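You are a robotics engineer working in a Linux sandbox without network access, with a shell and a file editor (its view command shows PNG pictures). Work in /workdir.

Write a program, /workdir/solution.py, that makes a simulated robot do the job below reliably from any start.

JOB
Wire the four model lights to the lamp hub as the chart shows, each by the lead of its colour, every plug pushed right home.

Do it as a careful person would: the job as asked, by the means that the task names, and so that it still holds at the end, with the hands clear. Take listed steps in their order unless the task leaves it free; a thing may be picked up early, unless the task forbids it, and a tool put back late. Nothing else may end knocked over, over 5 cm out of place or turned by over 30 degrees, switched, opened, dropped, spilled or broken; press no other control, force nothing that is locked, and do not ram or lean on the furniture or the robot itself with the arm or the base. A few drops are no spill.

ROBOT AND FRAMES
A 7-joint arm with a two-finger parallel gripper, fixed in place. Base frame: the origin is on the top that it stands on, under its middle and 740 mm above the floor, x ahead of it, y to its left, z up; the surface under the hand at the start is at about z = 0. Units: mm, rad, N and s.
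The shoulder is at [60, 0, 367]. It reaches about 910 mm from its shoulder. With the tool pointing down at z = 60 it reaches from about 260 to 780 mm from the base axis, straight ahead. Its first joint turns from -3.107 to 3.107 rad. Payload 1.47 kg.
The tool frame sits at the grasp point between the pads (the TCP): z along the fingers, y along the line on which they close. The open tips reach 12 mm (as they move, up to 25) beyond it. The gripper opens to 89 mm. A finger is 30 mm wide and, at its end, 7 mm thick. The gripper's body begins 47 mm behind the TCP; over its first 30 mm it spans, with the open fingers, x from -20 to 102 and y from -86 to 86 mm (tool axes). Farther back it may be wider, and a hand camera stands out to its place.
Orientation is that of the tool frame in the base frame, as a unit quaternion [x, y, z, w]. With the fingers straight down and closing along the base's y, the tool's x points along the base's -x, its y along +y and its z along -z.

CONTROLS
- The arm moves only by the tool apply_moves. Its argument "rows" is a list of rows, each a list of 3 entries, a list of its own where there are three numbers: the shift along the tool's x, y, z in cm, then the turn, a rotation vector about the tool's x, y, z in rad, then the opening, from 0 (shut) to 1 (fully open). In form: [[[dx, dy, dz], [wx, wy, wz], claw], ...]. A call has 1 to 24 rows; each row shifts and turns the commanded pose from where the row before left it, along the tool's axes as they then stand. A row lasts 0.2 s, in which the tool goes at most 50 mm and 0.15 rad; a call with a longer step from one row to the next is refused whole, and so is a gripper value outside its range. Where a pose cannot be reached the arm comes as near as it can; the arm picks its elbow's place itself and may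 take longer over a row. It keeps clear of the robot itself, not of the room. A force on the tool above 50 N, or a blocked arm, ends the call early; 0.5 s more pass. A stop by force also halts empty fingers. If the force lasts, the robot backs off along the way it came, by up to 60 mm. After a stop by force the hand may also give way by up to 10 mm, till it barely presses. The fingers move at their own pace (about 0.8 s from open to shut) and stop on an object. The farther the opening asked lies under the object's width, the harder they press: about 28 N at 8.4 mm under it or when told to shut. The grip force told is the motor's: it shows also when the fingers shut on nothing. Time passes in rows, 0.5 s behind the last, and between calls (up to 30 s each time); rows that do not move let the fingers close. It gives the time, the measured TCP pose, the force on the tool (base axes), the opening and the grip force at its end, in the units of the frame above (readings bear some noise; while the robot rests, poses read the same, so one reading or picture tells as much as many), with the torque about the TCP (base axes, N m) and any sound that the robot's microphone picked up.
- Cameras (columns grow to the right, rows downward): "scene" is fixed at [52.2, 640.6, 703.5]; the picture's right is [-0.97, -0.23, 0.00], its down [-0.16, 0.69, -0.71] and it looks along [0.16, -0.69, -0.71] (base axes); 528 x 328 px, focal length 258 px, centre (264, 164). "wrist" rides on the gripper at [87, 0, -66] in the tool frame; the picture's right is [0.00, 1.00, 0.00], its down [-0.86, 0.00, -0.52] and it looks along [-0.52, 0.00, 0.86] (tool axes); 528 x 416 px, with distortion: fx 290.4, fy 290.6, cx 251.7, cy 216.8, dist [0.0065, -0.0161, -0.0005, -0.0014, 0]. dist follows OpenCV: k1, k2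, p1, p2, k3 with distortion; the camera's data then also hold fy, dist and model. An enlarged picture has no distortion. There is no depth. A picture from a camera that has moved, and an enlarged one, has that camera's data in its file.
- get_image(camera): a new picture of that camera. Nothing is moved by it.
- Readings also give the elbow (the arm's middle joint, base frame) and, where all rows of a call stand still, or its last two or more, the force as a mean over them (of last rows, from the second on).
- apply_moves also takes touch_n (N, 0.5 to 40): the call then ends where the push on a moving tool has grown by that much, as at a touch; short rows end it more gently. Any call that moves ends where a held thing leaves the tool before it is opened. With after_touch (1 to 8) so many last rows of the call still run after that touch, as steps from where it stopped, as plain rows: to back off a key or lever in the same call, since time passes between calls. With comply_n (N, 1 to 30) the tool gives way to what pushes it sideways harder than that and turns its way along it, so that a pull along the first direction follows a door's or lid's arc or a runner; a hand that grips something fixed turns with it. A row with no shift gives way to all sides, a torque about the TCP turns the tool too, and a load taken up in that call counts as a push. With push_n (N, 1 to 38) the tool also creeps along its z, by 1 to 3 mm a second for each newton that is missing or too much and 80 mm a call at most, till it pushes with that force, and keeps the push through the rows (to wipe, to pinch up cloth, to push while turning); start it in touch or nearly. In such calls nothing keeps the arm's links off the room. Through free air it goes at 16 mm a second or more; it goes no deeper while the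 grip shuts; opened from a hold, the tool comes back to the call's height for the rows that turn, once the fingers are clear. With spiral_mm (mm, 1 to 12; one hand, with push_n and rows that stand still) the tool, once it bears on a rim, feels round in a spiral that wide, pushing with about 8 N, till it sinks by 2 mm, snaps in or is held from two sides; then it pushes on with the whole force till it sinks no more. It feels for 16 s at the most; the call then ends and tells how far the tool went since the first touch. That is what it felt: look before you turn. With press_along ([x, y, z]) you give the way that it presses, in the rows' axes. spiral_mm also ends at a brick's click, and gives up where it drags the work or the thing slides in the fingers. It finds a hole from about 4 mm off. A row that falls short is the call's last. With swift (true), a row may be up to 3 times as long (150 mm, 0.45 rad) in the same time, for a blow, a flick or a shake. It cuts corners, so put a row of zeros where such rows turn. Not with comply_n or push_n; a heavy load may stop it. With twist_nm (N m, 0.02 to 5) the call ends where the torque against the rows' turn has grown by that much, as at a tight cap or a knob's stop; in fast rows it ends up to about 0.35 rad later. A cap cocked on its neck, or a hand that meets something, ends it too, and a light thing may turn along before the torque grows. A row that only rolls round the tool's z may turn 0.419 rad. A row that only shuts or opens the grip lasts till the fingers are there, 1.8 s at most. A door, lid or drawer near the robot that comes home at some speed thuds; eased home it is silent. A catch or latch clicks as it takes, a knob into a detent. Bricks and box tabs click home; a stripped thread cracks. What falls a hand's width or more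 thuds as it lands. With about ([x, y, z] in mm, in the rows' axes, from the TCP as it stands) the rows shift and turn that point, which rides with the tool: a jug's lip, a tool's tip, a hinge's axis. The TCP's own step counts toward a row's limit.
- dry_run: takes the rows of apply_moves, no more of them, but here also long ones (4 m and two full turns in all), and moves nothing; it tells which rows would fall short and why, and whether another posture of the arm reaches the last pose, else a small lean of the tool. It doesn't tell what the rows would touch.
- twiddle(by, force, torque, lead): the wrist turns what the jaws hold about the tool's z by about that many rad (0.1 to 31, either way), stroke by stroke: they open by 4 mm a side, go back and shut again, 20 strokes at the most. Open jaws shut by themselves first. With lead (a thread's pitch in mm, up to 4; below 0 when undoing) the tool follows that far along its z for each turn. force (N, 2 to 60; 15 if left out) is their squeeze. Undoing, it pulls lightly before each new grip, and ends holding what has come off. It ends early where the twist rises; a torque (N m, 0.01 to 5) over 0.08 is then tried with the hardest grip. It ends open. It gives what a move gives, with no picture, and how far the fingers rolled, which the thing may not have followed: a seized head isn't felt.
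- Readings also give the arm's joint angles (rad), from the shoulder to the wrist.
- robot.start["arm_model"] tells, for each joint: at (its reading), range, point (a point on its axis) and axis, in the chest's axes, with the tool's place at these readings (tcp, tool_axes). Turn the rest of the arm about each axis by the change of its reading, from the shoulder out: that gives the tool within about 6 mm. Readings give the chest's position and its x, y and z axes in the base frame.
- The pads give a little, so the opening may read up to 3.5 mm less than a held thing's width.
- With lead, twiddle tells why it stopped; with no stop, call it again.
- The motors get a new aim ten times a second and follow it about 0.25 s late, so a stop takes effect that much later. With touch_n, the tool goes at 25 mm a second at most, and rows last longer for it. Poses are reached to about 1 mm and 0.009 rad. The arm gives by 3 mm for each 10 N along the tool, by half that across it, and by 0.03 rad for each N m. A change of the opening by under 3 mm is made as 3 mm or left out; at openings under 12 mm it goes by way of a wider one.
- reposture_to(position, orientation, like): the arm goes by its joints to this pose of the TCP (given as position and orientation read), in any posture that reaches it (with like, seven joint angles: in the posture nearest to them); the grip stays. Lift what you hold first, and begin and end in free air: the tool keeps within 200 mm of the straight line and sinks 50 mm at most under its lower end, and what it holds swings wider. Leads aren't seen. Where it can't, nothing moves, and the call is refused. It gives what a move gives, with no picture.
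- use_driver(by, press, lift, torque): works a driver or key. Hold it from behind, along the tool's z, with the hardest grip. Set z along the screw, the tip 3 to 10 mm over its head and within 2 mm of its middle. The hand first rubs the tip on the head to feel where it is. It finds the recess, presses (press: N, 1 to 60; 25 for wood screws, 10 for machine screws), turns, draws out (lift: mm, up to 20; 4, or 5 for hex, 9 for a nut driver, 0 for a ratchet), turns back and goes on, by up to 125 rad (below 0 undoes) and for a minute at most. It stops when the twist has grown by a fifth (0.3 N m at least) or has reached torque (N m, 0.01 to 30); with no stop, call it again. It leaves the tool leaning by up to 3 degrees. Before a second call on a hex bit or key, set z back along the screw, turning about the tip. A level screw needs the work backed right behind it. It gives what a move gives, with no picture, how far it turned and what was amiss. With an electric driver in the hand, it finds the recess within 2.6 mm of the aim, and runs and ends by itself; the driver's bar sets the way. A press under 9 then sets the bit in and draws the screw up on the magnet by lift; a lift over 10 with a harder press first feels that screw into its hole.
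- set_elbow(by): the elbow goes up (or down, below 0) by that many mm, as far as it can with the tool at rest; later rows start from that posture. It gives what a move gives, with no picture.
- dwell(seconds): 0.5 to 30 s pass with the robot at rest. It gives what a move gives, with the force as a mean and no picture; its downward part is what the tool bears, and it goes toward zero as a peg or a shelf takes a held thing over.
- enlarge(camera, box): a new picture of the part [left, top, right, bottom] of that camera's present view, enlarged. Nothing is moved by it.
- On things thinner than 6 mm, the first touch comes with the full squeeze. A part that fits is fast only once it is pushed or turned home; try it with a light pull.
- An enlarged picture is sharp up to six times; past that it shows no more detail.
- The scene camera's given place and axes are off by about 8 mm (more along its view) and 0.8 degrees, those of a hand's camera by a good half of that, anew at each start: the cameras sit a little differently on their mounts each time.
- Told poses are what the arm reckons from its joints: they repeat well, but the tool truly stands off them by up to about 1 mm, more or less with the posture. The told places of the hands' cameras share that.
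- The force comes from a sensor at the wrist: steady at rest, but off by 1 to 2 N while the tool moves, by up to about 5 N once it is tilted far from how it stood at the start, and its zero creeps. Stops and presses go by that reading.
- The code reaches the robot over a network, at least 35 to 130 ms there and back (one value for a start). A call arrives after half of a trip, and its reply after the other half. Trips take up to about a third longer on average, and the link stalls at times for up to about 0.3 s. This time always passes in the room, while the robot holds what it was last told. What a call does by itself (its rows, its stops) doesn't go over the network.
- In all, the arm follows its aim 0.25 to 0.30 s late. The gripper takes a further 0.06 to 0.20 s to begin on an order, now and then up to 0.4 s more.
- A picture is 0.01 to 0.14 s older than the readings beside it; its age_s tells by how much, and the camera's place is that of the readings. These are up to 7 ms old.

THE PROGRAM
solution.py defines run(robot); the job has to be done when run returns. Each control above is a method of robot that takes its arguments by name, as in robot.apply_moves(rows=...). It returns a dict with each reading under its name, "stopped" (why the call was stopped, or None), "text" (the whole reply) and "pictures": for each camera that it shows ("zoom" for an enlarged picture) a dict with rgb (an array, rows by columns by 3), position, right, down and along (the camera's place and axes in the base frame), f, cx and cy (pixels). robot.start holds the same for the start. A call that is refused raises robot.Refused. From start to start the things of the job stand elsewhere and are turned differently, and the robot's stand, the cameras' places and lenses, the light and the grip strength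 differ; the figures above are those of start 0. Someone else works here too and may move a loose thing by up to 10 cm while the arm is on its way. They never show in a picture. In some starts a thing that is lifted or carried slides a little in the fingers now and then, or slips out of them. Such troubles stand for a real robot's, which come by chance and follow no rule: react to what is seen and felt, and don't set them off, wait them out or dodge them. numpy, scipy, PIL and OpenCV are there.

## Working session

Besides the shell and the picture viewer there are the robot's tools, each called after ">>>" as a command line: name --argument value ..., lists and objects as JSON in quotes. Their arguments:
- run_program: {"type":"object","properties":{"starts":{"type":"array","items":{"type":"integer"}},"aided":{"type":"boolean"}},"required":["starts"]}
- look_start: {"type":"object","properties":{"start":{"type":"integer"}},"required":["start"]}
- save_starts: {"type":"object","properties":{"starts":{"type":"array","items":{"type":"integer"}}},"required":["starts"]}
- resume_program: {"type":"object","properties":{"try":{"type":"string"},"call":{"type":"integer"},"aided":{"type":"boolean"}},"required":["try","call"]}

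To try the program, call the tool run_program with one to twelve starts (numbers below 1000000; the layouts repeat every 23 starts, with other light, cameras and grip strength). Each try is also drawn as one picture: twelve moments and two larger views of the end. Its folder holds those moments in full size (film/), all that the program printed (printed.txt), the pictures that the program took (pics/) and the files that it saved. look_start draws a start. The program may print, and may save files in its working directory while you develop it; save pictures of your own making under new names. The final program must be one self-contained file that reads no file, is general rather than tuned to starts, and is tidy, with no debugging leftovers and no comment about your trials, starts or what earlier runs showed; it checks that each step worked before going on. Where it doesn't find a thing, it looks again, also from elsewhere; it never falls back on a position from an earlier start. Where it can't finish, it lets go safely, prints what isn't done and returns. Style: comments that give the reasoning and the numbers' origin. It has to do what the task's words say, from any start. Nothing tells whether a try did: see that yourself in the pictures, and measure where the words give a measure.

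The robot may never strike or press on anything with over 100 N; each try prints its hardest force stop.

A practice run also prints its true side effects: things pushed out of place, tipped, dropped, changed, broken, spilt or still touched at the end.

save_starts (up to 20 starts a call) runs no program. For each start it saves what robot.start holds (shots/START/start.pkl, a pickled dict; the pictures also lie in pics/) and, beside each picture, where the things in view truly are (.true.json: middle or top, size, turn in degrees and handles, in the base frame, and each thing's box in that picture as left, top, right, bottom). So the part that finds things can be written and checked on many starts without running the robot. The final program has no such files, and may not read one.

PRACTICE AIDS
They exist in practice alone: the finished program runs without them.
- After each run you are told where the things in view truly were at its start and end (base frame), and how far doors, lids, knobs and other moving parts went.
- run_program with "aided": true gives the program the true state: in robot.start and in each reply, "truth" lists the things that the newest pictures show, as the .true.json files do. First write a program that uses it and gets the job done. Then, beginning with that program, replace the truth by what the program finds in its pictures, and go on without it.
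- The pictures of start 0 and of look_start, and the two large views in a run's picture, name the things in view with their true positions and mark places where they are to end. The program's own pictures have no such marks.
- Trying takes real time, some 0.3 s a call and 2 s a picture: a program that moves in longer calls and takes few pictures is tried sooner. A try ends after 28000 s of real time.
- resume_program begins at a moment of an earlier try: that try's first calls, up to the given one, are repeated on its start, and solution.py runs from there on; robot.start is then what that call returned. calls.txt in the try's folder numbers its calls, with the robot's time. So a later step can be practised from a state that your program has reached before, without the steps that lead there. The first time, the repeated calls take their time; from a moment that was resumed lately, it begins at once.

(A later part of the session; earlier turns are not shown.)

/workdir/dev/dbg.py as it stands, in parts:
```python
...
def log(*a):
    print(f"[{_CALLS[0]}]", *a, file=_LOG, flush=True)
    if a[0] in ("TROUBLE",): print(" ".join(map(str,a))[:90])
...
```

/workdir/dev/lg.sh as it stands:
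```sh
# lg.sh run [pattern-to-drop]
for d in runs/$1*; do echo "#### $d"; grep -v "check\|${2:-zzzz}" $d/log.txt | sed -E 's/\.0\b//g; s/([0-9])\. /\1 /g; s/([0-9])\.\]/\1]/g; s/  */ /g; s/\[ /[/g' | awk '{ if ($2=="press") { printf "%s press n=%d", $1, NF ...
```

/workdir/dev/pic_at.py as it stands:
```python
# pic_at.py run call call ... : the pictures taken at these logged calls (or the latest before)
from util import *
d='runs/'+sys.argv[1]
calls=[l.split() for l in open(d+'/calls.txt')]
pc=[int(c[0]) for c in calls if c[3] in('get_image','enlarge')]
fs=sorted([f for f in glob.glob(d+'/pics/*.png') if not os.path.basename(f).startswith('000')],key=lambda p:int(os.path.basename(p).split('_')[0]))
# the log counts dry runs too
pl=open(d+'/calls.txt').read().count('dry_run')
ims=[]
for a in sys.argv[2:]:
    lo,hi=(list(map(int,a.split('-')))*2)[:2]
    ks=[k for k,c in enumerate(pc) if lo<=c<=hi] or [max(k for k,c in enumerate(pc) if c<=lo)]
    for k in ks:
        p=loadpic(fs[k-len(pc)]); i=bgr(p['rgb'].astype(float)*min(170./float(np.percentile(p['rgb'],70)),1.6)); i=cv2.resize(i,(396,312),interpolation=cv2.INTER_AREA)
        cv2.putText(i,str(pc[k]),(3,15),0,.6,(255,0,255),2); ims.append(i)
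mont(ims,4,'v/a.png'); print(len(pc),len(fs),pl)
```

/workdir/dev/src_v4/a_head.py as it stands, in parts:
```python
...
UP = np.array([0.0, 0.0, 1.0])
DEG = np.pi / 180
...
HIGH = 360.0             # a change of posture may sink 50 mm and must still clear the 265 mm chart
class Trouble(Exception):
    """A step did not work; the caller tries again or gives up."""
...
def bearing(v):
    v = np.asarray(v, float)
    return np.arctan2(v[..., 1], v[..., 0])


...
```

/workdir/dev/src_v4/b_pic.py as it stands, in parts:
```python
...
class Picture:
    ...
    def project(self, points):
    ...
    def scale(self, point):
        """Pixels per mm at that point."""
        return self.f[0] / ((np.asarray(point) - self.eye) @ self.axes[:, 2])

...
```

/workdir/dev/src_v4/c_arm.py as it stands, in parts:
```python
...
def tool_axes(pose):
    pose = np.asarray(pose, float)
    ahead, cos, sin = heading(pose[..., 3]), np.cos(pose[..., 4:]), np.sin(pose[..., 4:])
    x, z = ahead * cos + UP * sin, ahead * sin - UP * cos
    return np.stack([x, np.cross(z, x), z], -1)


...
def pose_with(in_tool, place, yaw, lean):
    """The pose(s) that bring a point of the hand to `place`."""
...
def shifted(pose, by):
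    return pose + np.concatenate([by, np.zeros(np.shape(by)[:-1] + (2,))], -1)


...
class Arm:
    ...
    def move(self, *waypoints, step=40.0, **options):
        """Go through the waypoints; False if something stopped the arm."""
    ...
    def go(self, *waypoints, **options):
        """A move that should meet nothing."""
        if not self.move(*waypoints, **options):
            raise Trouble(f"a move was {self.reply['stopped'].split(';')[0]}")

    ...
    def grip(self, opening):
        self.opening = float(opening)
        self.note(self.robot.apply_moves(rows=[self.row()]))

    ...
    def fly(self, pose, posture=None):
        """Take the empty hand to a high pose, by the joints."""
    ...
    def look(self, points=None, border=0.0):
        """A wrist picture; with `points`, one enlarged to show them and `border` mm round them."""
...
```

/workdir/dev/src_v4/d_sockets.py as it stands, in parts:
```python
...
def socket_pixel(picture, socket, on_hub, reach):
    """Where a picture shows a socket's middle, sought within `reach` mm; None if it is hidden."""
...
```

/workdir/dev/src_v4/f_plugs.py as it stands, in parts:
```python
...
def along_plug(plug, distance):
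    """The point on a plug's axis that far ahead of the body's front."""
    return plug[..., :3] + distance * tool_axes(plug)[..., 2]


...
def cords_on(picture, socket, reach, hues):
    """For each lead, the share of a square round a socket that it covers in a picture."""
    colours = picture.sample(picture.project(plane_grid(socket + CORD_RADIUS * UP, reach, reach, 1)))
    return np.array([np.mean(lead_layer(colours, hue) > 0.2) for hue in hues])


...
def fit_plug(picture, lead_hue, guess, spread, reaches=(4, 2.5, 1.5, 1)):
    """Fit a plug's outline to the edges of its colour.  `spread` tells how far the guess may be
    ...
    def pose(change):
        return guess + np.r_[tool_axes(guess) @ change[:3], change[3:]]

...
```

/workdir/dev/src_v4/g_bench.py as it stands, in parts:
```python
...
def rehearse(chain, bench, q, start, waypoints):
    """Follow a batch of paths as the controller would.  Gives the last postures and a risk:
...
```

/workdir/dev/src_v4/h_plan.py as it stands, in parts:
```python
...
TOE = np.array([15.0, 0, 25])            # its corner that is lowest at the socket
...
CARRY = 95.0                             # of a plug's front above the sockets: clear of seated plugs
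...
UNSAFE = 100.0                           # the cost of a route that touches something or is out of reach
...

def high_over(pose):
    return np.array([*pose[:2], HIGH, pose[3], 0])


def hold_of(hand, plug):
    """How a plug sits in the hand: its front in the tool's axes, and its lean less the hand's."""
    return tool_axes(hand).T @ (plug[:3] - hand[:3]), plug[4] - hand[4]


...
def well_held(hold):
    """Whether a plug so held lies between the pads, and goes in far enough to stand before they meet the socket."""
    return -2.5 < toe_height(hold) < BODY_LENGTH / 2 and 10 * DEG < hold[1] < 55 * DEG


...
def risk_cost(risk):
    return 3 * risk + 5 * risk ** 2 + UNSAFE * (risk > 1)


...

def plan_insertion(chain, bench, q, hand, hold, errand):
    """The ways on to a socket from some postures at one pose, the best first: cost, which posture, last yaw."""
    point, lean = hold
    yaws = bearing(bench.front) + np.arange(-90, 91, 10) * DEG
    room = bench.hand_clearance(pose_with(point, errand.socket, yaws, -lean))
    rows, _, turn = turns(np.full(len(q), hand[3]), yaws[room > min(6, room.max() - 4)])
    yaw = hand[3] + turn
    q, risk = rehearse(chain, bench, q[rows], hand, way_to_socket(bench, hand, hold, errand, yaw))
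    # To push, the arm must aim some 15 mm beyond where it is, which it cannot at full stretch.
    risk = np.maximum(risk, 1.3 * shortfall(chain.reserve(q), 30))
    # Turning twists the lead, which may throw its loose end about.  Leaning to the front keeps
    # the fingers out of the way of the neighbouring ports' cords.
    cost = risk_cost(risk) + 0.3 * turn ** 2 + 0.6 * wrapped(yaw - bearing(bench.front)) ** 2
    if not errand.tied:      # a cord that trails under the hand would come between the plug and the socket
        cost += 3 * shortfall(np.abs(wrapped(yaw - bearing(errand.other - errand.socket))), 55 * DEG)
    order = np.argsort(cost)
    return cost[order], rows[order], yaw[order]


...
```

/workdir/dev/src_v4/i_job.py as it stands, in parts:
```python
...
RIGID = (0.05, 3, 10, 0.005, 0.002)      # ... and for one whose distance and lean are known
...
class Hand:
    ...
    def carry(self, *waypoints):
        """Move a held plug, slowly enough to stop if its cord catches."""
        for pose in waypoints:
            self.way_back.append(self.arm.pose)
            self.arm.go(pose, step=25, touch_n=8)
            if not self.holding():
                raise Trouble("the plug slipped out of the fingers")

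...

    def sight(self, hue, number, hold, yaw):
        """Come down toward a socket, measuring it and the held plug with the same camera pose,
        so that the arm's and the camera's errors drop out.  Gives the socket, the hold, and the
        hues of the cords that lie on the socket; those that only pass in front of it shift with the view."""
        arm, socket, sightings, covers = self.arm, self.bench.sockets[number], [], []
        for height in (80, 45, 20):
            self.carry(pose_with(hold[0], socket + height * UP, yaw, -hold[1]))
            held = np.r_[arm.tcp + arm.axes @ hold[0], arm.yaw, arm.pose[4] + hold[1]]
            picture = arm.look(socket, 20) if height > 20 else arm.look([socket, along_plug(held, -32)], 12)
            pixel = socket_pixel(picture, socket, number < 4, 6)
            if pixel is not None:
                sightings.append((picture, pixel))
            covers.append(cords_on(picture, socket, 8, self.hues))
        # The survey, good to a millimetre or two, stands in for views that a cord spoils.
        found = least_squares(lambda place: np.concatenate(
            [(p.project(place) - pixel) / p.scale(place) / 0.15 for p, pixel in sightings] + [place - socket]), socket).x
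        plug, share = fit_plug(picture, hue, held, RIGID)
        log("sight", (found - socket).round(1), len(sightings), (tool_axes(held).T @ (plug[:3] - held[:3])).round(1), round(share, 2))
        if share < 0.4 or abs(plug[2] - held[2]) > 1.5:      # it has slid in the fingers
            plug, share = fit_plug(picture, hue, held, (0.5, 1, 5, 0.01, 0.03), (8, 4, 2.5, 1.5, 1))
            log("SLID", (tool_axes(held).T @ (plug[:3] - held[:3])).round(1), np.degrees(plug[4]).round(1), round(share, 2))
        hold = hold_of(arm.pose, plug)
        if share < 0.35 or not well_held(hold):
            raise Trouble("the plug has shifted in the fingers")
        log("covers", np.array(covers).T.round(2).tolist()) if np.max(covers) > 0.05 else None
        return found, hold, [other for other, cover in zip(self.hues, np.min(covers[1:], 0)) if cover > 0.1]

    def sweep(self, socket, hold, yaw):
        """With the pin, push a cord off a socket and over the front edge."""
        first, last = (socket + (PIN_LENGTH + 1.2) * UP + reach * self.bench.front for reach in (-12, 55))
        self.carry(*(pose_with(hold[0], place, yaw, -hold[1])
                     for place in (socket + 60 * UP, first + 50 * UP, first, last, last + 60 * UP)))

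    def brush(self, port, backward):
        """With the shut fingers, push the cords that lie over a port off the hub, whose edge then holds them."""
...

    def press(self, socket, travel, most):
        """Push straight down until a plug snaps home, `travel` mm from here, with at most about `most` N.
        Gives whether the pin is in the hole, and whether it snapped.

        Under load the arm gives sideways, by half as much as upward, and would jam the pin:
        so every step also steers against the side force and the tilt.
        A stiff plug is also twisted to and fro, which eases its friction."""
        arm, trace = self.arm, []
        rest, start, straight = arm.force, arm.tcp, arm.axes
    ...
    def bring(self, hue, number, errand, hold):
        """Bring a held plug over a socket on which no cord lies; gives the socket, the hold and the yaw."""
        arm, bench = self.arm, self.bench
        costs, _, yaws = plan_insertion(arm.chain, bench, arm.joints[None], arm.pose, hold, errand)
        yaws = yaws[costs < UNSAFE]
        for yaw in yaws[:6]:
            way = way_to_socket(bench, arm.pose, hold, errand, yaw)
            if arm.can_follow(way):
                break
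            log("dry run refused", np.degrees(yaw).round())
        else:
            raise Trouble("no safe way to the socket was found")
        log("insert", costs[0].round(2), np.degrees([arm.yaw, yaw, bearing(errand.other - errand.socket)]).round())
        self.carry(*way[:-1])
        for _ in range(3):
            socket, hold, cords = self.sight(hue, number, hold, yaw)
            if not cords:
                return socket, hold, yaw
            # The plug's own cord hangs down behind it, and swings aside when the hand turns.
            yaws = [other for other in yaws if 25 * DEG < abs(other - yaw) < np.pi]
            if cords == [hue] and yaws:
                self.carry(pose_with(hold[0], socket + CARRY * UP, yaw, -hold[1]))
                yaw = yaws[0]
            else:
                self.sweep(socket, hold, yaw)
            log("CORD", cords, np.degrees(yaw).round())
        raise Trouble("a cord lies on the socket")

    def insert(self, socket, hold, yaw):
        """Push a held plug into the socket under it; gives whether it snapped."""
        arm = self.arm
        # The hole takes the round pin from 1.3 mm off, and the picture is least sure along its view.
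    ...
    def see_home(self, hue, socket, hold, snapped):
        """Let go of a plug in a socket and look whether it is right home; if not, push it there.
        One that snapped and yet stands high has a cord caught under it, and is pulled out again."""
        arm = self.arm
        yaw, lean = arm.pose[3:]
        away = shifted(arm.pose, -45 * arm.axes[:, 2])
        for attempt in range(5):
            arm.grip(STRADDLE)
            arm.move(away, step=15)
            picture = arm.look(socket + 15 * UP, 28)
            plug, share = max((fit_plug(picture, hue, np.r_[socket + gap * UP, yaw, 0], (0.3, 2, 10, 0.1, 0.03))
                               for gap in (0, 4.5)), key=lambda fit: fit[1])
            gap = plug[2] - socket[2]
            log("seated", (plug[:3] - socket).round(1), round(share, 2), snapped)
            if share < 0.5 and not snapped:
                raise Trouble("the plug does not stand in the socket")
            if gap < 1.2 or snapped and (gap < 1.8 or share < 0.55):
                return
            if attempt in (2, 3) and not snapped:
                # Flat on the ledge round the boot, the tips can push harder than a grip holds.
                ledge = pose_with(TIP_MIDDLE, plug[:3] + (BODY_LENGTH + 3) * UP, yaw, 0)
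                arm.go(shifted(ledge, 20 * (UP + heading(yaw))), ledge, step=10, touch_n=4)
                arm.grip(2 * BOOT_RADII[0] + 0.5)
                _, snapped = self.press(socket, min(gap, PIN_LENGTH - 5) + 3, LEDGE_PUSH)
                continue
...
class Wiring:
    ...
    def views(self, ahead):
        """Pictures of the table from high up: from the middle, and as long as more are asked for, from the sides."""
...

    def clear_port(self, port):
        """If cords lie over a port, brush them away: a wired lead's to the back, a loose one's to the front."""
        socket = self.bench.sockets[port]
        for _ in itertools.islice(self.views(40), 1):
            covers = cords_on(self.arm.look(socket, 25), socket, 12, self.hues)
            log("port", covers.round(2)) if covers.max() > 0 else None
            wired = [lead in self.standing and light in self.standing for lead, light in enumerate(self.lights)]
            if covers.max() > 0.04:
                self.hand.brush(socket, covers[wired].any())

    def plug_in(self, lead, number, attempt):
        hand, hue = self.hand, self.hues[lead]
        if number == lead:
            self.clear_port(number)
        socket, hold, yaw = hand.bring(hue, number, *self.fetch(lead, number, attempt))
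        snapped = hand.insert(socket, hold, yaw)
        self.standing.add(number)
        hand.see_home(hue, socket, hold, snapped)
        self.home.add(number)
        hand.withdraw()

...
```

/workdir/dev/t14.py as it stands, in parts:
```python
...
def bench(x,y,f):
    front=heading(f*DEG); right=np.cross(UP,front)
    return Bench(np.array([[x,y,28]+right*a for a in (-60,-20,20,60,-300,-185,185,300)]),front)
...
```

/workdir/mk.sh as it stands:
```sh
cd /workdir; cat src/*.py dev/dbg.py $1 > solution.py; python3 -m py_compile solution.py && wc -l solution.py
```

```bash
cd /workdir && python3 - <<'EOF'
import re
p='src/h_plan.py'; s=open(p).read()
s=s.replace('''def high_over(pose):
    return np.array([*pose[:2], HIGH, pose[3], 0])
''','''def high_over(pose):
    """The upright hand at the safe height; no nearer to the base than where the robot can change its posture."""
    return np.array([*pose[:2] * max(430 / np.linalg.norm(pose[:2]), 1), HIGH, pose[3], 0])
''')
s=s.replace('''def plan_insertion(chain''','''def plan_brushing(chain, bench, socket, backward):
    """A posture and a stroke in which the shut fingers pass just over a socket and off the edge behind or before it.
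    Leaning to the front keeps the hand's body away from the lights' models."""
    reaches, lean = ((75, -40), 0) if backward else ((-11, 75), -20 * DEG)
    plans = [(UNSAFE, None, None)]
    for turn in np.array([0, 30, -30, 60, -60]) * DEG:
        first, last = (pose_with(TOE, socket + 1.2 * UP + reach * bench.front, bearing(bench.front) + turn, lean)
                       for reach in reaches)
        stroke, postures = [shifted(first, 70 * UP), first, last], chain.postures(high_over(first))
        if len(postures):
            costs = risk_cost(rehearse(chain, bench, postures, high_over(first), stroke)[1]) + 0.3 * np.abs(postures[:, 2])
            plans.append((costs.min() + turn ** 2, postures[costs.argmin()], stroke))
    return min(plans, key=lambda plan: plan[0])[1:]


def plan_insertion(chain''')
open(p,'w').write(s)

p='src/i_job.py'; s=open(p).read()
a=s.index('    def sweep(self'); b=s.index('    def press(self')
s=s[:a]+'''    def brush(self, socket, backward):
        """With the shut fingers, push the cords that lie over a socket off the edge, which then holds them."""
        arm = self.arm
        posture, stroke = plan_brushing(arm.chain, self.bench, socket, backward)
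        log("brush", backward, stroke and np.degrees(stroke[0][3]).round())
        if stroke:
            arm.grip(0)
            arm.fly(high_over(stroke[1]), posture)
            arm.go(stroke[0])
            arm.move(*stroke[1:], step=10, touch_n=4)
            arm.go(shifted(arm.pose, 100 * UP), step=15)

'''+s[b:]
s=s.replace('''            if cords == [hue] and yaws:
                self.carry(pose_with(hold[0], socket + CARRY * UP, yaw, -hold[1]))
                yaw = yaws[0]
            else:
                self.sweep(socket, hold, yaw)
            log("CORD", cords, np.degrees(yaw).round())
''','''            log("CORD", cords, np.degrees(yaw).round())
            if cords != [hue] or not yaws:
                break
            self.carry(pose_with(hold[0], socket + CARRY * UP, yaw, -hold[1]))
            yaw = yaws[0]
''')
a=s.index('    def clear_port(self'); b=s.index('        socket, hold, yaw = hand.bring')
s=s[:a]+'''    def clear_socket(self, lead, number):
        """If other cords lie over a socket, brush them away: on the hub a wired lead's to the back, else to the front."""
        socket = self.bench.sockets[number]
        for _ in itertools.islice(self.views(110), 1):
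            covers = cords_on(self.arm.look(socket, 25), socket, 12, self.hues)
            log("port", covers.round(2)) if covers.max() > 0 else None
            wired = [port in self.standing and light in self.standing for port, light in enumerate(self.lights)]
            if covers.max() > 0.04:
                self.hand.brush(socket, number == lead and covers[wired].any())

    def plug_in(self, lead, number, attempt):
        hand, hue = self.hand, self.hues[lead]
        self.clear_socket(lead, number)
'''+s[b:]
s=s.replace('''            arm.move(away, step=15)
''','''            with contextlib.suppress(Trouble):      # near full stretch the arm lags; the picture is good all the same
                arm.move(away, step=15)
''')
s=s.replace("snapped and (gap < 1.8 or","snapped and (gap < 2.2 or")
open(p,'w').write(s)
EOF
grep -n "views(" src/i_job.py; python3 dev/pic_at.py 031_start38 345-352; echo
```

```text
371:    def views(self, ahead):
432:            for picture in self.views(110):
459:        for _ in itertools.islice(self.views(110), 1):
479:        for picture in self.views(20):
158 158 12
```

```bash
cd /workdir && python3 - <<'EOF'
p='src/i_job.py'; s=open(p).read()
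s=s.replace("for _ in itertools.islice(self.views(110), 1):","for _ in itertools.islice(self.views(40), 1):")
a=s.index('    def sight(self'); b=s.index('    def brush(self')
s=s[:a]+'''    def hold_seen(self, picture, hue, held):
        """The hold as a picture shows it, and the share of the plug's outline that was seen."""
        plug, share = fit_plug(picture, hue, held, RIGID)
        if share < 0.6 or abs(plug[2] - held[2]) > 1.5:      # it may have slid in the fingers
            slid = fit_plug(picture, hue, held, (0.5, 1, 5, 0.01, 0.03), (8, 4, 2.5, 1.5, 1))
            log("SLID", round(share, 2), (tool_axes(held).T @ (slid[0][:3] - held[:3])).round(1), np.degrees(slid[0][4]).round(1), round(slid[1], 2))
            if slid[1] > share - 0.02:
                plug, share = slid
        return hold_of(self.arm.pose, plug), share

    def sight(self, hue, number, hold, yaw):
        """Come down toward a socket, measuring it and the held plug in the same pictures,
        so that the arm's and the camera's errors drop out.  Gives the socket, the hold, and the
        hues of the cords that lie on the socket; those that only pass in front of it shift with the view."""
        arm, socket, sightings, covers, clearest = self.arm, self.bench.sockets[number], [], [], 0.0
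        for height in (80, 45, 20):
            self.carry(pose_with(hold[0], socket + height * UP, yaw, -hold[1]))
            held = np.r_[arm.tcp + arm.axes @ hold[0], arm.yaw, arm.pose[4] + hold[1]]
            picture = arm.look([socket, along_plug(held, -32)], 15)
            pixel = socket_pixel(picture, socket, number < 4, 6)
            if pixel is not None:
                sightings.append((picture, pixel))
            covers.append(cords_on(picture, socket, 8, self.hues))
            seen, share = self.hold_seen(picture, hue, held)
            log("held", (tool_axes(arm.pose) @ (seen[0] - hold[0]) @ tool_axes(held)).round(1), round(share, 2), round(picture.scale(held[:3]), 1))
            if share > max(clearest - 0.1, 0.35):      # low down, a cord may pass between the camera and the plug
                hold, clearest = seen, share
                if not well_held(hold):
                    raise Trouble("the plug has shifted in the fingers")
        if not clearest:
            raise Trouble("the held plug is not seen")
        # The survey, good to a millimetre or two, stands in for views that a cord spoils.
        found = least_squares(lambda place: np.concatenate(
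            [(p.project(place) - pixel) / p.scale(place) / 0.15 for p, pixel in sightings] + [place - socket]), socket).x
        log("sight", (found - socket).round(1), len(sightings))
        log("covers", np.array(covers).T.round(2).tolist()) if np.max(covers) > 0.05 else None
        return found, hold, [other for other, cover in zip(self.hues, np.min(covers[1:], 0)) if cover > 0.1]

'''+s[b:]
open(p,'w').write(s)
EOF
sh mk.sh; grep -h "sight" runs/031*/log.txt | head -20
```

```text
1579 solution.py
[79] sight [-0.3 -1.6  0.2] 3 [-0.  -0.3  0.1] 0.76
[149] sight [ 0.7 -1.  -0.4] 3 [ 0.  -0.6  0.1] 0.81
[227] sight [ 0.7 -0.8 -0.4] 3 [-0.  -0.4 -0.1] 0.88
[298] sight [-0.1 -2.3  0.1] 3 [-0.   0.1  0.7] 0.86
[375] sight [ 0.5 -1.1 -0. ] 3 [-0.  -0.7 -0.1] 0.67
[423] sight [-0.9 -2.6  0.3] 3 [-0.   0.4 -1. ] 0.46
[498] sight [ 0.3 -1.7 -0.5] 3 [-0.  -0.4  0.4] 0.85
[568] sight [ 1.2 -0.2 -0.3] 3 [-0.  -0.1  0.2] 0.93
[102] sight [ 0.3 -0.1 -0.4] 3 [-0.   0.   0.7] 0.94
[151] sight [ 0.2 -0.5  0.8] 2 [-0. -0. -0.] 0.93
[226] sight [ 0.  -0.2  0.1] 3 [ 0.  -0.5 -0.1] 0.63
[233] sight [-0.1 -0.8 -0.2] 3 [-0.  -0.1 -0. ] 0.88
[281] sight [ 0.4  0.9 -0. ] 3 [-0.  -0.3  0. ] 0.83
[336] sight [ 0.6 -0.1 -0. ] 3 [-0.  -0.4  0.1] 0.57
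[384] sight [-0.8 -1.6  0.2] 3 [-0.  -0.2  0.5] 0.58
[474] sight [0.5 0.3 0.2] 3 [-0.  -0.4 -0.3] 0.89
[523] sight [ 0.5  1.7 -0.1] 3 [-0.  -0.3 -0.9] 0.9
[102] sight [ 0.4 -0.3 -0.3] 3 [-0.  -0.2 -0.3] 0.78
[151] sight [ 0.6 -1.6  0.4] 2 [-0.  -0.3 -0.3] 0.78
[203] sight [ 0.7 -0.6  0. ] 2 [-0.  -0.1  0.2] 0.74
```

>>> run_program --starts '[40,41,42,43,44,45,46,47]'

```text
start 40: the program ran to its end; ended at 1250 s after 718 calls; force stops 0; side effects: none; picture: runs/036_start40/film.png
truly, at the start (base frame, mm): blue lead middle [284.0, 21.0, 2.0]; blue plug middle [418.0, 32.0, 7.0], turned 155.0 degrees; blue plug middle [405.0, -15.0, 7.0], turned 77.0 degrees; red lead middle [180.0, 147.0, 2.0]; red plug middle [313.0, 124.0, 7.0], turned -93.0 degrees; red plug middle [289.0, 81.0, 7.0], turned -106.0 degrees; yellow lead middle [661.0, -5.0, 2.0]; yellow plug middle [527.0, 13.0, 7.0], turned -178.0 degrees; yellow plug middle [537.0, -35.0, 7.0], turned 30.0 degrees; green lead middle [536.0, 127.0, 2.0]; green plug middle [401.0, 124.0, 7.0], turned 111.0 degrees; green plug middle [418.0, 79.0, 7.0], turned 129.0 degrees; wiring chart middle [460.0, -319.0, 133.0], turned 180.0 degrees
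truly, at the end (base frame, mm): blue lead middle [615.0, -147.0, 73.0]; blue plug middle [760.0, -105.0, 42.0], turned -76.0 degrees; blue plug middle [480.0, -105.0, 42.0], turned -94.0 degrees; red lead middle [507.0, -140.0, 40.0]; red plug middle [645.0, -105.0, 42.0], turned 7.0 degrees; red plug middle [400.0, -105.0, 42.0], turned -150.0 degrees; yellow lead middle [408.0, -136.0, 46.0]; yellow plug middle [275.0, -106.0, 42.0], turned 74.0 degrees; yellow plug middle [520.0, -105.0, 42.0], turned 137.0 degrees; green lead middle [298.0, -140.0, 64.0]; green plug middle [160.0, -105.0, 42.0], turned 17.0 degrees; green plug middle [441.0, -104.0, 43.0], turned 83.0 degrees; wiring chart middle [460.0, -319.0, 133.0], turned 180.0 degrees
TROUBLE 0 0 the table was not felt
TROUBLE 1 4 the plug is not seen to lie on the table

start 41: the program ran to its end; ended at 941 s after 570 calls; force stops 0; side effects: none; picture: runs/036_start41/film.png
truly, at the start (base frame, mm): blue lead middle [322.0, -40.0, 15.0]; blue plug middle [429.0, 30.0, 7.0], turned -40.0 degrees; blue plug middle [447.0, -16.0, 7.0], turned 18.0 degrees; red lead middle [236.0, 56.0, 2.0]; red plug middle [354.0, 122.0, 7.0], turned 27.0 degrees; red plug middle [362.0, 74.0, 7.0], turned -80.0 degrees; yellow lead middle [690.0, -4.0, 2.0]; yellow plug middle [556.0, 14.0, 7.0], turned -179.0 degrees; yellow plug middle [566.0, -33.0, 7.0], turned 30.0 degrees; green lead middle [719.0, 118.0, 2.0]; green plug middle [584.0, 120.0, 7.0], turned 109.0 degrees; green plug middle [599.0, 74.0, 7.0], turned 127.0 degrees; wiring chart middle [397.0, -306.0, 133.0], turned -179.0 degrees
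truly, at the end (base frame, mm): blue lead middle [616.0, -138.0, 82.0]; blue plug middle [760.0, -105.0, 42.0], turned -76.0 degrees; blue plug middle [480.0, -105.0, 42.0], turned -110.0 degrees; red lead middle [517.0, -151.0, 48.0]; red plug middle [645.0, -105.0, 42.0], turned -94.0 degrees; red plug middle [400.0, -105.0, 42.0], turned -130.0 degrees; yellow lead middle [397.0, -155.0, 51.0]; yellow plug middle [275.0, -105.0, 42.0], turned 79.0 degrees; yellow plug middle [520.0, -105.0, 42.0], turned 129.0 degrees; green lead middle [298.0, -142.0, 75.0]; green plug middle [160.0, -105.0, 42.0], turned 20.0 degrees; green plug middle [440.0, -105.0, 42.0], turned 99.0 degrees; wiring chart middle [397.0, -306.0, 133.0], turned -179.0 degrees

start 42: the program ran to its end; ended at 943 s after 604 calls; force stops 0; side effects: none; picture: runs/036_start42/film.png
truly, at the start (base frame, mm): blue lead middle [254.0, 274.0, 2.0]; blue plug middle [340.0, 378.0, 7.0], turned -159.0 degrees; blue plug middle [365.0, 336.0, 7.0], turned 122.0 degrees; red lead middle [164.0, 309.0, 2.0]; red plug middle [231.0, 427.0, 7.0], turned 58.0 degrees; red plug middle [263.0, 390.0, 7.0], turned -49.0 degrees; yellow lead middle [510.0, 501.0, 2.0]; yellow plug middle [392.0, 436.0, 7.0], turned -142.0 degrees; yellow plug middle [428.0, 404.0, 7.0], turned 66.0 degrees; green lead middle [458.0, 615.0, 2.0]; green plug middle [348.0, 537.0, 7.0], turned 146.0 degrees; green plug middle [388.0, 509.0, 7.0], turned 163.0 degrees
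truly, at the end (base frame, mm): blue lead middle [615.0, 411.0, 67.0]; blue plug middle [682.0, 534.0, 42.0], turned 19.0 degrees; blue plug middle [484.0, 336.0, 42.0], turned -62.0 degrees; red lead middle [524.0, 330.0, 46.0]; red plug middle [601.0, 453.0, 42.0], turned -40.0 degrees; red plug middle [428.0, 279.0, 42.0], turned -130.0 degrees; yellow lead middle [454.0, 249.0, 45.0]; yellow plug middle [340.0, 191.0, 42.0], turned 125.0 degrees; yellow plug middle [512.0, 364.0, 42.0], turned 110.0 degrees; green lead middle [368.0, 226.0, 50.0]; green plug middle [258.0, 110.0, 42.0], turned 125.0 degrees; green plug middle [456.0, 308.0, 42.0], turned 149.0 degrees; wiring chart middle [595.0, 160.0, 133.0], turned -136.0 degrees

start 43: the program ran to its end; ended at 1517 s after 885 calls; force stops 0; side effects: none; picture: runs/036_start43/film.png
truly, at the start (base frame, mm): blue lead middle [293.0, 288.0, 2.0]; blue plug middle [357.0, 407.0, 7.0], turned -148.0 degrees; blue plug middle [390.0, 370.0, 7.0], turned 134.0 degrees; red lead middle [116.0, 270.0, 2.0]; red plug middle [209.0, 368.0, 7.0], turned 44.0 degrees; red plug middle [231.0, 324.0, 7.0], turned -63.0 degrees; yellow lead middle [553.0, 521.0, 2.0]; yellow plug middle [429.0, 467.0, 7.0], turned -147.0 degrees; yellow plug middle [462.0, 431.0, 7.0], turned 61.0 degrees; green lead middle [502.0, 577.0, 2.0]; green plug middle [373.0, 539.0, 7.0], turned 126.0 degrees; green plug middle [401.0, 500.0, 7.0], turned 144.0 degrees; wiring chart middle [605.0, 165.0, 133.0], turned -133.0 degrees; pencil middle [198.0, -127.0, 4.0], turned -115.0 degrees
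truly, at the end (base frame, mm): blue lead middle [607.0, 421.0, 54.0]; blue plug middle [484.0, 336.0, 42.0], turned -51.0 degrees; blue plug middle [682.0, 534.0, 42.0], turned 14.0 degrees; red lead middle [500.0, 336.0, 49.0]; red plug middle [601.0, 453.0, 42.0], turned 149.0 degrees; red plug middle [428.0, 279.0, 44.0], turned -105.0 degrees; yellow lead middle [465.0, 247.0, 54.0]; yellow plug middle [340.0, 191.0, 42.0], turned 125.0 degrees; yellow plug middle [513.0, 364.0, 42.0], turned 174.0 degrees; green lead middle [362.0, 219.0, 48.0]; green plug middle [258.0, 110.0, 42.0], turned 125.0 degrees; green plug middle [456.0, 308.0, 42.0], turned 75.0 degrees; wiring chart middle [605.0, 165.0, 133.0], turned -133.0 degrees
TROUBLE 3 5 a move was stopped in row 16: the force on the tool changed by as much as was 
TROUBLE 3 5 a move was stopped in row 12: the force on the tool changed by as much as was 
TROUBLE 3 5 a move was stopped in row 14: the force on the tool changed by as much as was 
TROUBLE 1 1 the fingers shut to 19.5 mm, not on a plug

start 44: the program ran to its end; ended at 1096 s after 682 calls; force stops 0; side effects: none; picture: runs/036_start44/film.png
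truly, at the start (base frame, mm): blue lead middle [254.0, 29.0, 2.0]; blue plug middle [371.0, 83.0, 7.0], turned 144.0 degrees; blue plug middle [384.0, 36.0, 7.0], turned -112.0 degrees; red lead middle [389.0, 134.0, 2.0]; red plug middle [524.0, 134.0, 7.0], turned -2.0 degrees; red plug middle [508.0, 88.0, 7.0], turned -109.0 degrees; yellow lead middle [754.0, 59.0, 2.0]; yellow plug middle [622.0, 83.0, 7.0], turned 179.0 degrees; yellow plug middle [629.0, 35.0, 7.0], turned 27.0 degrees; green lead middle [720.0, 137.0, 2.0]; green plug middle [587.0, 160.0, 7.0], turned 100.0 degrees; green plug middle [595.0, 112.0, 7.0], turned 118.0 degrees
truly, at the end (base frame, mm): blue lead middle [658.0, -104.0, 76.0]; blue plug middle [810.0, -55.0, 42.0], turned -61.0 degrees; blue plug middle [530.0, -55.0, 42.0], turned -100.0 degrees; red lead middle [562.0, -95.0, 46.0]; red plug middle [695.0, -55.0, 42.0], turned -114.0 degrees; red plug middle [450.0, -55.0, 42.0], turned -160.0 degrees; yellow lead middle [453.0, -93.0, 48.0]; yellow plug middle [326.0, -55.0, 42.0], turned 100.0 degrees; yellow plug middle [570.0, -55.0, 42.0], turned 129.0 degrees; green lead middle [346.0, -104.0, 64.0]; green plug middle [210.0, -55.0, 42.0], turned 54.0 degrees; green plug middle [490.0, -55.0, 42.0], turned 103.0 degrees; wiring chart middle [482.0, -257.0, 133.0], turned 179.0 degrees
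TROUBLE 0 6 no safe way to the socket was found
TROUBLE 1 4 a move was stopped in row 7: the force on the tool changed by as much as was a
TROUBLE 1 4 a move was stopped in row 5: the force on the tool changed by as much as was a

start 45: the program ran to its end; ended at 905 s after 659 calls; force stops 0; side effects: none; picture: runs/036_start45/film.png
truly, at the start (base frame, mm): blue lead middle [405.0, -7.0, 2.0]; blue plug middle [539.0, 12.0, 7.0], turned 159.0 degrees; blue plug middle [529.0, -35.0, 7.0], turned 80.0 degrees; red lead middle [318.0, 129.0, 2.0]; red plug middle [451.0, 103.0, 7.0], turned -27.0 degrees; red plug middle [426.0, 61.0, 7.0], turned -118.0 degrees; yellow lead middle [755.0, -14.0, 2.0]; yellow plug middle [626.0, 27.0, 7.0], turned 171.0 degrees; yellow plug middle [628.0, -22.0, 7.0], turned 20.0 degrees; green lead middle [708.0, 134.0, 2.0]; green plug middle [573.0, 137.0, 7.0], turned 109.0 degrees; green plug middle [588.0, 90.0, 7.0], turned 126.0 degrees
truly, at the end (base frame, mm): blue lead middle [463.0, -83.0, 72.0]; blue plug middle [580.0, -106.0, 42.0], turned -111.0 degrees; blue plug middle [530.0, -37.0, 7.0], turned 101.0 degrees; red lead middle [610.0, -146.0, 44.0]; red plug middle [745.0, -106.0, 42.0], turned -91.0 degrees; red plug middle [500.0, -105.0, 42.0], turned -131.0 degrees; yellow lead middle [500.0, -150.0, 49.0]; yellow plug middle [375.0, -105.0, 42.0], turned 79.0 degrees; yellow plug middle [620.0, -105.0, 42.0], turned 135.0 degrees; green lead middle [432.0, -107.0, 69.0]; green plug middle [260.0, -105.0, 42.0], turned 70.0 degrees; green plug middle [540.0, -105.0, 42.0], turned 99.0 degrees; wiring chart middle [553.0, -306.0, 133.0], turned -179.0 degrees
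TROUBLE 1 4 the fingers have no room beside the plug
TROUBLE 1 4 the fingers have no room beside the plug
TROUBLE 1 4 the fingers have no room beside the plug
TROUBLE 1 4 the fingers have no room beside the plug
TROUBLE 1 4 the fingers have no room beside the plug
TROUBLE 1 4 the fingers have no room beside the plug
TROUBLE 1 4 the fingers have no room beside the plug
TROUBLE 1 4 the fingers have no room beside the plug
TROUBLE 1 4 the fingers have no room beside the plug
TROUBLE 1 4 the fingers have no room beside the plug
TROUBLE 1 4 the fingers have no room beside the plug
TROUBLE 1 4 the fingers have no room beside the plug
Not done: the lead of port 2 is not home in its light.

start 46: the program ran to its end; ended at 1292 s after 756 calls; force stops 0; side effects: none; picture: runs/036_start46/film.png
truly, at the start (base frame, mm): blue lead middle [315.0, -18.0, 2.0]; blue plug middle [449.0, -30.0, 7.0], turned 145.0 degrees; blue plug middle [429.0, -74.0, 7.0], turned 67.0 degrees; red lead middle [255.0, 64.0, 2.0]; red plug middle [387.0, 89.0, 7.0], turned 8.0 degrees; red plug middle [380.0, 41.0, 7.0], turned -99.0 degrees; yellow lead middle [683.0, -18.0, 3.0]; yellow plug middle [550.0, -43.0, 7.0], turned -162.0 degrees; yellow plug middle [575.0, -85.0, 7.0], turned 48.0 degrees; green lead middle [592.0, 18.0, 3.0]; green plug middle [474.0, 83.0, 7.0], turned -115.0 degrees; green plug middle [466.0, 36.0, 7.0], turned -71.0 degrees; wiring chart middle [401.0, -367.0, 133.0], turned -180.0 degrees
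truly, at the end (base frame, mm): blue lead middle [613.0, -198.0, 62.0]; blue plug middle [760.0, -155.0, 42.0], turned 100.0 degrees; blue plug middle [480.0, -155.0, 42.0], turned -50.0 degrees; red lead middle [516.0, -204.0, 61.0]; red plug middle [645.0, -155.0, 42.0], turned -90.0 degrees; red plug middle [400.0, -155.0, 42.0], turned -129.0 degrees; yellow lead middle [374.0, -122.0, 55.0]; yellow plug middle [275.0, -155.0, 42.0], turned 16.0 degrees; yellow plug middle [520.0, -155.0, 42.0], turned 117.0 degrees; green lead middle [294.0, -143.0, 63.0]; green plug middle [440.0, -155.0, 42.0], turned 100.0 degrees; green plug middle [160.0, -156.0, 44.0], turned -58.0 degrees; wiring chart middle [401.0, -367.0, 133.0], turned -180.0 degrees
TROUBLE 1 1 a cord lies on the socket
TROUBLE 2 7 a cord lies on the socket

start 47: the program ran to its end; ended at 1155 s after 759 calls; force stops 0; side effects: none; picture: runs/036_start47/film.png
truly, at the start (base frame, mm): blue lead middle [319.0, 78.0, 2.0]; blue plug middle [452.0, 61.0, 7.0], turned 143.0 degrees; blue plug middle [430.0, 17.0, 7.0], turned 65.0 degrees; red lead middle [388.0, 193.0, 2.0]; red plug middle [522.0, 175.0, 7.0], turned -78.0 degrees; red plug middle [499.0, 132.0, 7.0], turned -104.0 degrees; yellow lead middle [776.0, 22.0, 2.0]; yellow plug middle [665.0, 78.0, 7.0], turned -155.0 degrees; yellow plug middle [645.0, 34.0, 7.0], turned 1.0 degrees; green lead middle [737.0, 146.0, 2.0]; green plug middle [607.0, 179.0, 7.0], turned 96.0 degrees; green plug middle [611.0, 131.0, 7.0], turned 113.0 degrees; wiring chart middle [484.0, -258.0, 133.0], turned -180.0 degrees
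truly, at the end (base frame, mm): blue lead middle [721.0, -98.0, 73.0]; blue plug middle [860.0, -55.0, 42.0], turned -40.0 degrees; blue plug middle [580.0, -55.0, 42.0], turned -110.0 degrees; red lead middle [617.0, -103.0, 51.0]; red plug middle [745.0, -55.0, 42.0], turned -91.0 degrees; red plug middle [500.0, -55.0, 42.0], turned -149.0 degrees; yellow lead middle [498.0, -101.0, 57.0]; yellow plug middle [375.0, -55.0, 42.0], turned 80.0 degrees; yellow plug middle [620.0, -55.0, 42.0], turned 133.0 degrees; green lead middle [400.0, -98.0, 67.0]; green plug middle [260.0, -55.0, 42.0], turned 66.0 degrees; green plug middle [540.0, -55.0, 42.0], turned 100.0 degrees; wiring chart middle [484.0, -258.0, 133.0], turned -180.0 degrees
TROUBLE 2 7 no loose plug of the lead is in view
TROUBLE 2 7 no loose plug of the lead is in view
TROUBLE 2 7 no loose plug of the lead is in view
TROUBLE 2 7 no loose plug of the lead is in view
TROUBLE 2 7 no loose plug of the lead is in view
TROUBLE 2 7 no loose plug of the lead is in view
TROUBLE 2 7 no loose plug of the lead is in view
TROUBLE 2 7 no loose plug of the lead is in view
Not done: the lead of port 3 is not home in its light.
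```

```bash
cd /workdir; for s in 40 43 46; do grep -v "check\|held\|SLID\|loose\|found\|plan" runs/036_start$s/log.txt | sed -E 's/\.0\b//g; s/([0-9])\. /\1 /g; s/([0-9])\.\]/\1]/g; s/  */ /g; s/\[ /[/g' | awk '{ if ($2=="press") { printf "%s press n=%d", $1, NF-2; for(i=(NF>8?NF-5:3);i<=NF;i++) printf " %s",$i; print "" } else print }' | cut -c1-130; echo ------; done
```

```text
[44] cal [5 2.8 -0.9] [459.2 -107.3 28.6] [51 -139 133 3] [6 4 7 5]
[44] == 3 3
[55] moving 7.4 17 0 [636 86] [341 391]
[90] hold -1.6 12.8 [-0 1.5 -0.6] [-1.2 1.5 38.2] 29.9 0.97
[91] insert 0.58 [31 61 108]
[102] sight [-0.4 1.2 -0 ] 3
[102] covers [[0, 0, 0], [0, 0, 0], [0, 0, 0], [0.3, 0.28, 0.17]]
[102] CORD [np.float32(3.218829)] 61
[109] sight [-1.4 1.6 -0 ] 3
[120] press n=9 6.3:8/1 5.7:12/1 5.3:14/1 2.8:13/0 1.5:16/1S 1.4:21/1
[124] seated [0.3 -0.6 0.9] 1 True
[127] == 3 5
[149] hold -1 12.8 [-0 1.2 0.8] [-0.5 1.2 39.1] 30.3 0.98
[150] insert 0.36 [137 101 -179]
[162] sight [2 -1.6 0.1] 3
[162] covers [[0, 0, 0], [0, 0, 0], [0, 0, 0], [0, 0, 0.06]]
[175] press n=11 5.1:12/3 5:14/0 4.6:15/1 4.1:18/2 0.3:14/2S 0:17/1
[179] seated [0.5 0.1 0.3] 0.97 True
[182] == 0 0
[193] moving 4.72 24 3.141592653589793 [336 96] [183 131]
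[225] TROUBLE 0 0 the table was not felt
[228] == 0 0
[240] moving 2.04 22 3.141592653589793 [516 54] [209 151]
[263] moving 1.72 18 3.141592653589793 [516 54] [176 151]
[298] hold -1.4 13.1 [-0 1.2 -1.2] [-1.4 1.2 37.8] 30.1 0.95
[299] insert 1.47 [164 141 91]
[310] sight [1.3 0.6 0.2] 3
[322] press n=10 5.2:10/1 4.9:12/1 4.3:15/1 3.9:17/1 0.1:13/2S -0.1:18/1
[326] seated [0.5 0.5 0.6] 1 True
[329] == 0 6
[339] moving 2.24 3 0 [616 56] [119 71]
[373] hold -1 12.8 [-0 0.9 -0.6] [2.9 0.9 39.2] 38.1 0.97
[374] insert 0.44 [66 71 1]
[386] sight [-0 3.1 0.5] 3
[397] press n=9 7:11/1 6.5:16/1 5.9:20/1 3.9:18/1 1.9:20/1S 1.4:27/2
[401] seated [1 -0.2 0.3] 1 True
[404] == 1 1
[415] moving 2.38 33 0 [617 41] [354 371]
[450] hold -2.3 12.8 [-0 1.3 -0.3] [-0.5 1.3 39.3] 29.7 0.97
[451] insert 1.4 [11 81 110]
[462] sight [0.3 -0.6 -0.3] 3
[474] press n=10 5.9:13/1 5.7:14/0 4.7:18/1 3.5:18/1 1.8:17/2S 1:22/2
[478] seated [1 -0.1 0.7] 0.99 True
[481] == 1 4
[498] TROUBLE 1 4 the plug is not seen to lie on the table
[502] == 1 4
[512] moving 2.12 4 0 [356 51] [67 151]
[546] hold -1.2 13.1 [-0 0.7 0.4] [3.1 0.7 39.2] 38.1 0.99
[547] insert 0.64 [133 101 -179]
[559] sight [2.6 -3.4 0.1] 3
[574] press n=13 4.6:14/2 4.6:15/1 4.1:17/0 3.9:19/0 -0.4:15/2S -0.5:20/4
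[578] seated [0.8 0.2 -0.1] 0.98 True
[581] == 2 2
[586] port [0 0 0 0.1]
[586] brush True None
[592] moving 2.28 31 3.141592653589793 [456 68] [192 151]
[627] hold -1.8 13.1 [-0 1 -0.6] [-1.2 1 37.8] 30 0.84
[628] insert 1.82 [153 81 104]
[639] sight [0.2 -0.3 0.2] 3
[652] press n=11 5.4:16/2 5.1:19/1 3.4:18/0 2.4:23/2 1.8:25/1S 1.7:25/1
[656] seated [1.5 -0.2 1.1] 0.98 True
[659] == 2 7
[681] hold -1.5 12.8 [-0 1.3 -1.3] [-1.6 1.3 37.4] 29.8 0.86
[682] insert 3.21 [139 21 1]
[694] sight [-2.6 5.9 -0 ] 3
[698] press n=2 11:11/1 10.9:19/2
[707] press n=6 10.5:3/0 9.2:7/2 8.4:11/3 7.5:17/2 4.5:10/1S 3.4:17/1
[711] seated [0.1 -0.3 0.2] 0.72 True
------
[44] cal [1.2 2.6 -1.9] [469.5 322 28.3] [50 -140 131 4] [6 4 7 5]
[44] == 0 0
[55] moving 1.74 8 3.141592653589793 [269 412] [213 195]
[90] hold 0.4 12.8 [-0 -0.2 0.5] [3.7 -0.2 40.4] 38 0.91
[91] insert 0.88 [216 175 136]
[102] sight [0.9 0.6 0.1] 3
[114] press n=10 4.9:6/1 4.4:7/0 3.4:11/1 1.8:12/1 0.3:12/1S -0.8:13/1
[118] seated [0 -0.4 -0 ] 1 True
[121] == 0 6
[131] moving 2.37 3 3.141592653589793 [340 482] [214 135]
[165] hold 0.1 12.8 [-0 -0.2 0.4] [3.3 -0.2 39.5] 37.8 0.98
[166] insert 0.27 [134 125 45]
[178] sight [1.4 -2.4 -0 ] 3
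[189] press n=9 5.4:5/1 3.9:8/1 3.1:9/1 1:9/1 -0.2:13/1S -0.4:17/2
[193] seated [-0.1 -0.2 0.2] 1 True
[196] == 3 3
[207] moving 2.08 19 0 [340 482] [36 75]
[242] hold -0.3 12.8 [0 0.2 -0.2] [-0.9 0.2 39 ] 30.1 0.95
[243] insert 0.85 [74 105 155]
[254] sight [0.7 -1.2 -0.2] 3
[254] covers [[0, 0, 0], [0, 0, 0], [0, 0, 0], [0.24, 0.27, 0.3]]
[254] CORD [np.float32(3.9681513)] 105
[261] sight [0.6 -0.7 -0.1] 3
[261] covers [[0, 0, 0], [0, 0, 0], [0, 0, 0], [0, 0.07, 0.24]]
[275] press n=12 3.7:15/2 3.6:16/0 1.7:16/1 1.3:20/2 0.5:22/1S 0.4:24/1
[279] seated [0.9 -0.2 1.9] 0.85 True
[282] == 3 5
[304] hold 0.1 13.2 [-0 0.1 0 ] [2.9 0.1 39.2] 38 0.91
[305] insert 0.13 [141 145 -135]
[308] TROUBLE 3 5 a move was stopped in row 16: the force on the tool changed by as much as was asked
[317] == 3 5
[327] moving 1.9 1 3.141592653589793 [283 426] [122 135]
[361] hold -0.2 12.8 [-0 0 0.7] [8 0 40.9] 21.8 0.97
[362] insert 0.06 [133 145 -135]
[365] TROUBLE 3 5 a move was stopped in row 12: the force on the tool changed by as much as was asked
[374] == 3 5
[384] moving 0.87 2 0 [269 412] [95 155]
[406] moving 0.75 2 0 [269 412] [110 155]
[440] hold 2.3 13.2 [-0 -0 0.2] [6.7 -0 39.1] 44.8 0.63
[441] insert 0.31 [115 155 -135]
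[444] TROUBLE 3 5 a move was stopped in row 14: the force on the tool changed by as much as was asked
[453] == 3 5
[463] moving 1.74 1 0 [269 412] [84 135]
[485] moving 1.66 1 0 [269 412] [92 135]
[519] hold -0.3 13.2 [0 0.6 2.2] [4.6 0.6 41.2] 38.1 0.72
[520] insert 1.89 [90 145 -135]
[532] sight [-0.2 1.1 0 ] 3
[532] covers [[0, 0, 0], [0, 0, 0], [0, 0, 0], [0, 0.06, 0.08]]
[548] press n=14 4.7:14/3 4.5:16/1 4.3:17/1 3.7:20/0 -0.4:16/4S -0.4:22/6
[552] seated [-0.1 -0.2 -0.4] 0.85 True
[555] == 2 2
[560] port [0 0 0 0.12]
[560] brush True 165
[573] moving 1.51 19 3.141592653589793 [279 401] [205 175]
[608] hold 0.7 12.8 [-0 -0.2 0.5] [-0.2 -0.2 38.7] 29.9 0.87
[609] insert 1.05 [193 145 113]
[620] sight [1.2 -0.6 -0.3] 3
[620] covers [[0, 0, 0], [0, 0, 0], [0.22, 0.25, 0.12], [0, 0, 0]]
[620] CORD [np.float32(130.53523)] 145
[627] sight [0 -1.1 -0.7] 3
[640] press n=11 5.6:11/1 4.8:14/3 4.3:16/1 1.9:13/2 0.2:17/1S 0.2:20/1
[644] seated [-0.5 0.1 0.8] 0.86 True
[647] == 2 7
[669] hold 0.3 13.2 [-0 -0.2 0.7] [0 -0.2 39.9] 30 0.71
[670] insert 0.17 [128 125 45]
[682] sight [1.6 -3 0 ] 3
[692] press n=8 6.8:5/2 5.7:8/2 4.7:10/2 3:11/1 1:12/1S 0.1:19/2
[696] seated [-0.1 -0.1 0.4] 0.4 True
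[699] == 1 1
[709] moving 2.59 46 0 [432 446] [49 35]
[719] TROUBLE 1 1 the fingers shut to 19.5 mm, not on a plug
[725] == 1 1
[736] moving 2.69 53 0 [297 440] [31 155]
[771] hold 0.2 12.8 [-0 -0 -0.2] [2.7 -0 38.7] 37.7 0.98
[772] insert 1.32 [126 125 147]
[783] sight [0.8 -0.6 -0.1] 3
[796] press n=11 6.5:12/2 6.1:13/1 5.2:18/3 5.1:19/1 1.1:15/2S 1:20/2
[800] seated [-0.2 -0.3 0.4] 1 True
[803] == 1 4
[813] moving 3.76 28 3.141592653589793 [340 482] [84 135]
[847] hold 0.1 13.2 [-0 -0.3 0.4] [2.8 -0.3 38.9] 37.9 0.97
[848] insert 1.8 [132 195 -135]
[860] sight [-0.8 2.3 0.1] 3
[874] press n=12 4.8:8/2 4.5:9/1 4.1:11/1 0.8:8/3S 0.1:12/5 -0.5:11/3
[878] seated [0.1 -0.1 -0.4] 1 True
------
[44] cal [-0.1 1.9 -6 ] [459.7 -154.7 28.3] [52 -140 133 3] [6 4 7 5]
[44] == 3 3
[55] moving 2.75 16 0 [400 50] [1 110]
[90] hold 0.1 13.2 [-0 -0.2 0.5] [-1 -0.2 39.4] 26.1 0.96
[91] insert 1.25 [86 50 90]
[102] sight [0.2 -0.2 0.3] 3
[113] press n=9 5.4:6/1 4.4:9/1 3.7:12/1 3:15/1 0.7:13/0S -0.9:14/0
[117] seated [-0.2 0.1 0.1] 1 True
[120] == 3 5
[130] moving 1.49 2 3.141592653589793 [400 50] [51 110]
[164] hold -0 12.8 [-0 0.4 0.4] [-0.2 0.4 39.6] 30.1 0.93
[165] insert 0.13 [98 90 -180]
[177] sight [0.4 0.3 0.4] 3
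[177] covers [[0, 0, 0], [0, 0, 0], [0, 0, 0], [0, 0.04, 0.08]]
[189] press n=10 4.2:5/2 3.8:7/1 3.3:10/2 2.9:11/1 -0:8/2S -0.8:14/2
[193] seated [0.1 0 -0.4] 0.99 True
[196] == 0 0
[207] moving 2.16 13 3.141592653589793 [400 50] [201 130]
[242] hold 0 13.2 [-0 0.4 0.2] [-0.5 0.4 38.7] 29.9 0.91
[243] insert 0.63 [136 120 82]
[254] sight [0.9 -0.9 -0.7] 3
[265] press n=9 5.9:8/0 5.2:11/2 4.7:12/1 4:16/3 1.7:12/2S 0.6:16/1
[269] seated [-0.1 -0.1 1 ] 1 True
[272] == 0 6
[294] hold -0 13.2 [-0 0.4 0.1] [-0.4 0.4 39.6] 29.8 0.89
[295] insert 3.54 [216 380 0]
[307] sight [0.1 -0.5 0.4] 3
[318] press n=9 5.3:8/1 4.7:12/1 3.8:18/2 1.4:15/0 -0.4:14/2S -0.6:21/2
[322] seated [0 -0.1 -0 ] 1 True
[325] == 1 1
[336] moving 3.18 46 0 [580 -10] [344 350]
[371] hold -0.2 12.8 [-0 0.3 0.3] [3.5 0.3 39.6] 38.3 0.88
[372] insert 2.16 [-5 70 98]
[383] sight [0.3 -0.2 0.1] 1
[383] covers [[0, 0.18, 0.64], [0, 0, 0], [0, 0, 0], [0, 0, 0]]
[383] CORD [np.float32(51.905342)] 70
[383] TROUBLE 1 1 a cord lies on the socket
[397] == 1 1
[408] moving 2.11 29 0 [620 35] [2 70]
[443] hold 0.4 12.8 [-0 0.2 0.4] [3.4 0.2 39.3] 23.1 0.99
[444] insert 1.45 [52 130 85]
[455] sight [0 0.2 0.5] 3
[455] covers [[0, 0, 0], [0.01, 0.03, 0.07], [0, 0, 0], [0, 0, 0]]
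[466] press n=9 5.9:6/1 5:8/1 4:10/2 3.2:11/1 1.2:11/0S -0.1:13/1
[470] seated [0.3 0.1 0.2] 1 True
[473] == 1 4
[495] hold 0.1 13.2 [-0 0 0.4] [3.6 0 40 ] 38.1 0.96
[496] insert 0.32 [60 100 180]
[508] sight [0.7 -0.4 -0.2] 3
[522] press n=12 6.2:11/0 5.3:14/2 5.2:12/3 2.6:13/2S 1.1:12/2 1:16/4
[526] seated [0.3 0 -0 ] 0.99 True
[529] == 2 2
[540] moving 2.33 42 0 [440 50] [137 130]
[575] hold 0.1 13.2 [-0 0.3 -0 ] [-1.2 0.3 37.8] 29.5 0.9
[576] insert 2.36 [115 100 89]
[587] sight [0.3 -0.4 -0 ] 3
[598] press n=9 6.4:6/2 5.8:8/1 5:10/1 2.9:11/0 0.8:10/1S 0.4:16/2
[602] seated [0.2 -0.1 -0.2] 1 True
[605] == 2 7
[627] hold 0.1 12.8 [-0 0.6 0 ] [-0.5 0.6 39.1] 29.9 0.91
[628] insert 1.98 [119 20 0]
[640] sight [-0.8 -0.7 -0.3] 3
[640] covers [[0, 0, 0], [0, 0, 0], [0.35, 0.34, 0.25], [0, 0, 0]]
[640] CORD [np.float32(132.97159)] 20
[640] TROUBLE 2 7 a cord lies on the socket
[655] == 2 7
[665] moving 3 16 3.141592653589793 [440 50] [129 110]
[687] moving 2.74 13 0 [440 50] [128 90]
[721] hold 2.6 13.2 [-0 0.2 0.9] [-0.2 0.2 39.7] 30.1 0.74
[722] insert 2.17 [129 30 0]
[734] sight [-0.6 -0.4 0.1] 3
[734] covers [[0, 0, 0.01], [0, 0, 0], [0, 0, 0.34], [0, 0, 0]]
[745] press n=9 6:12/2 5.2:14/1 3.8:17/0 2.8:23/1 1:23/2S -1:25/2
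[749] seated [1.1 -1.6 2 ] 0.62 True
------
```

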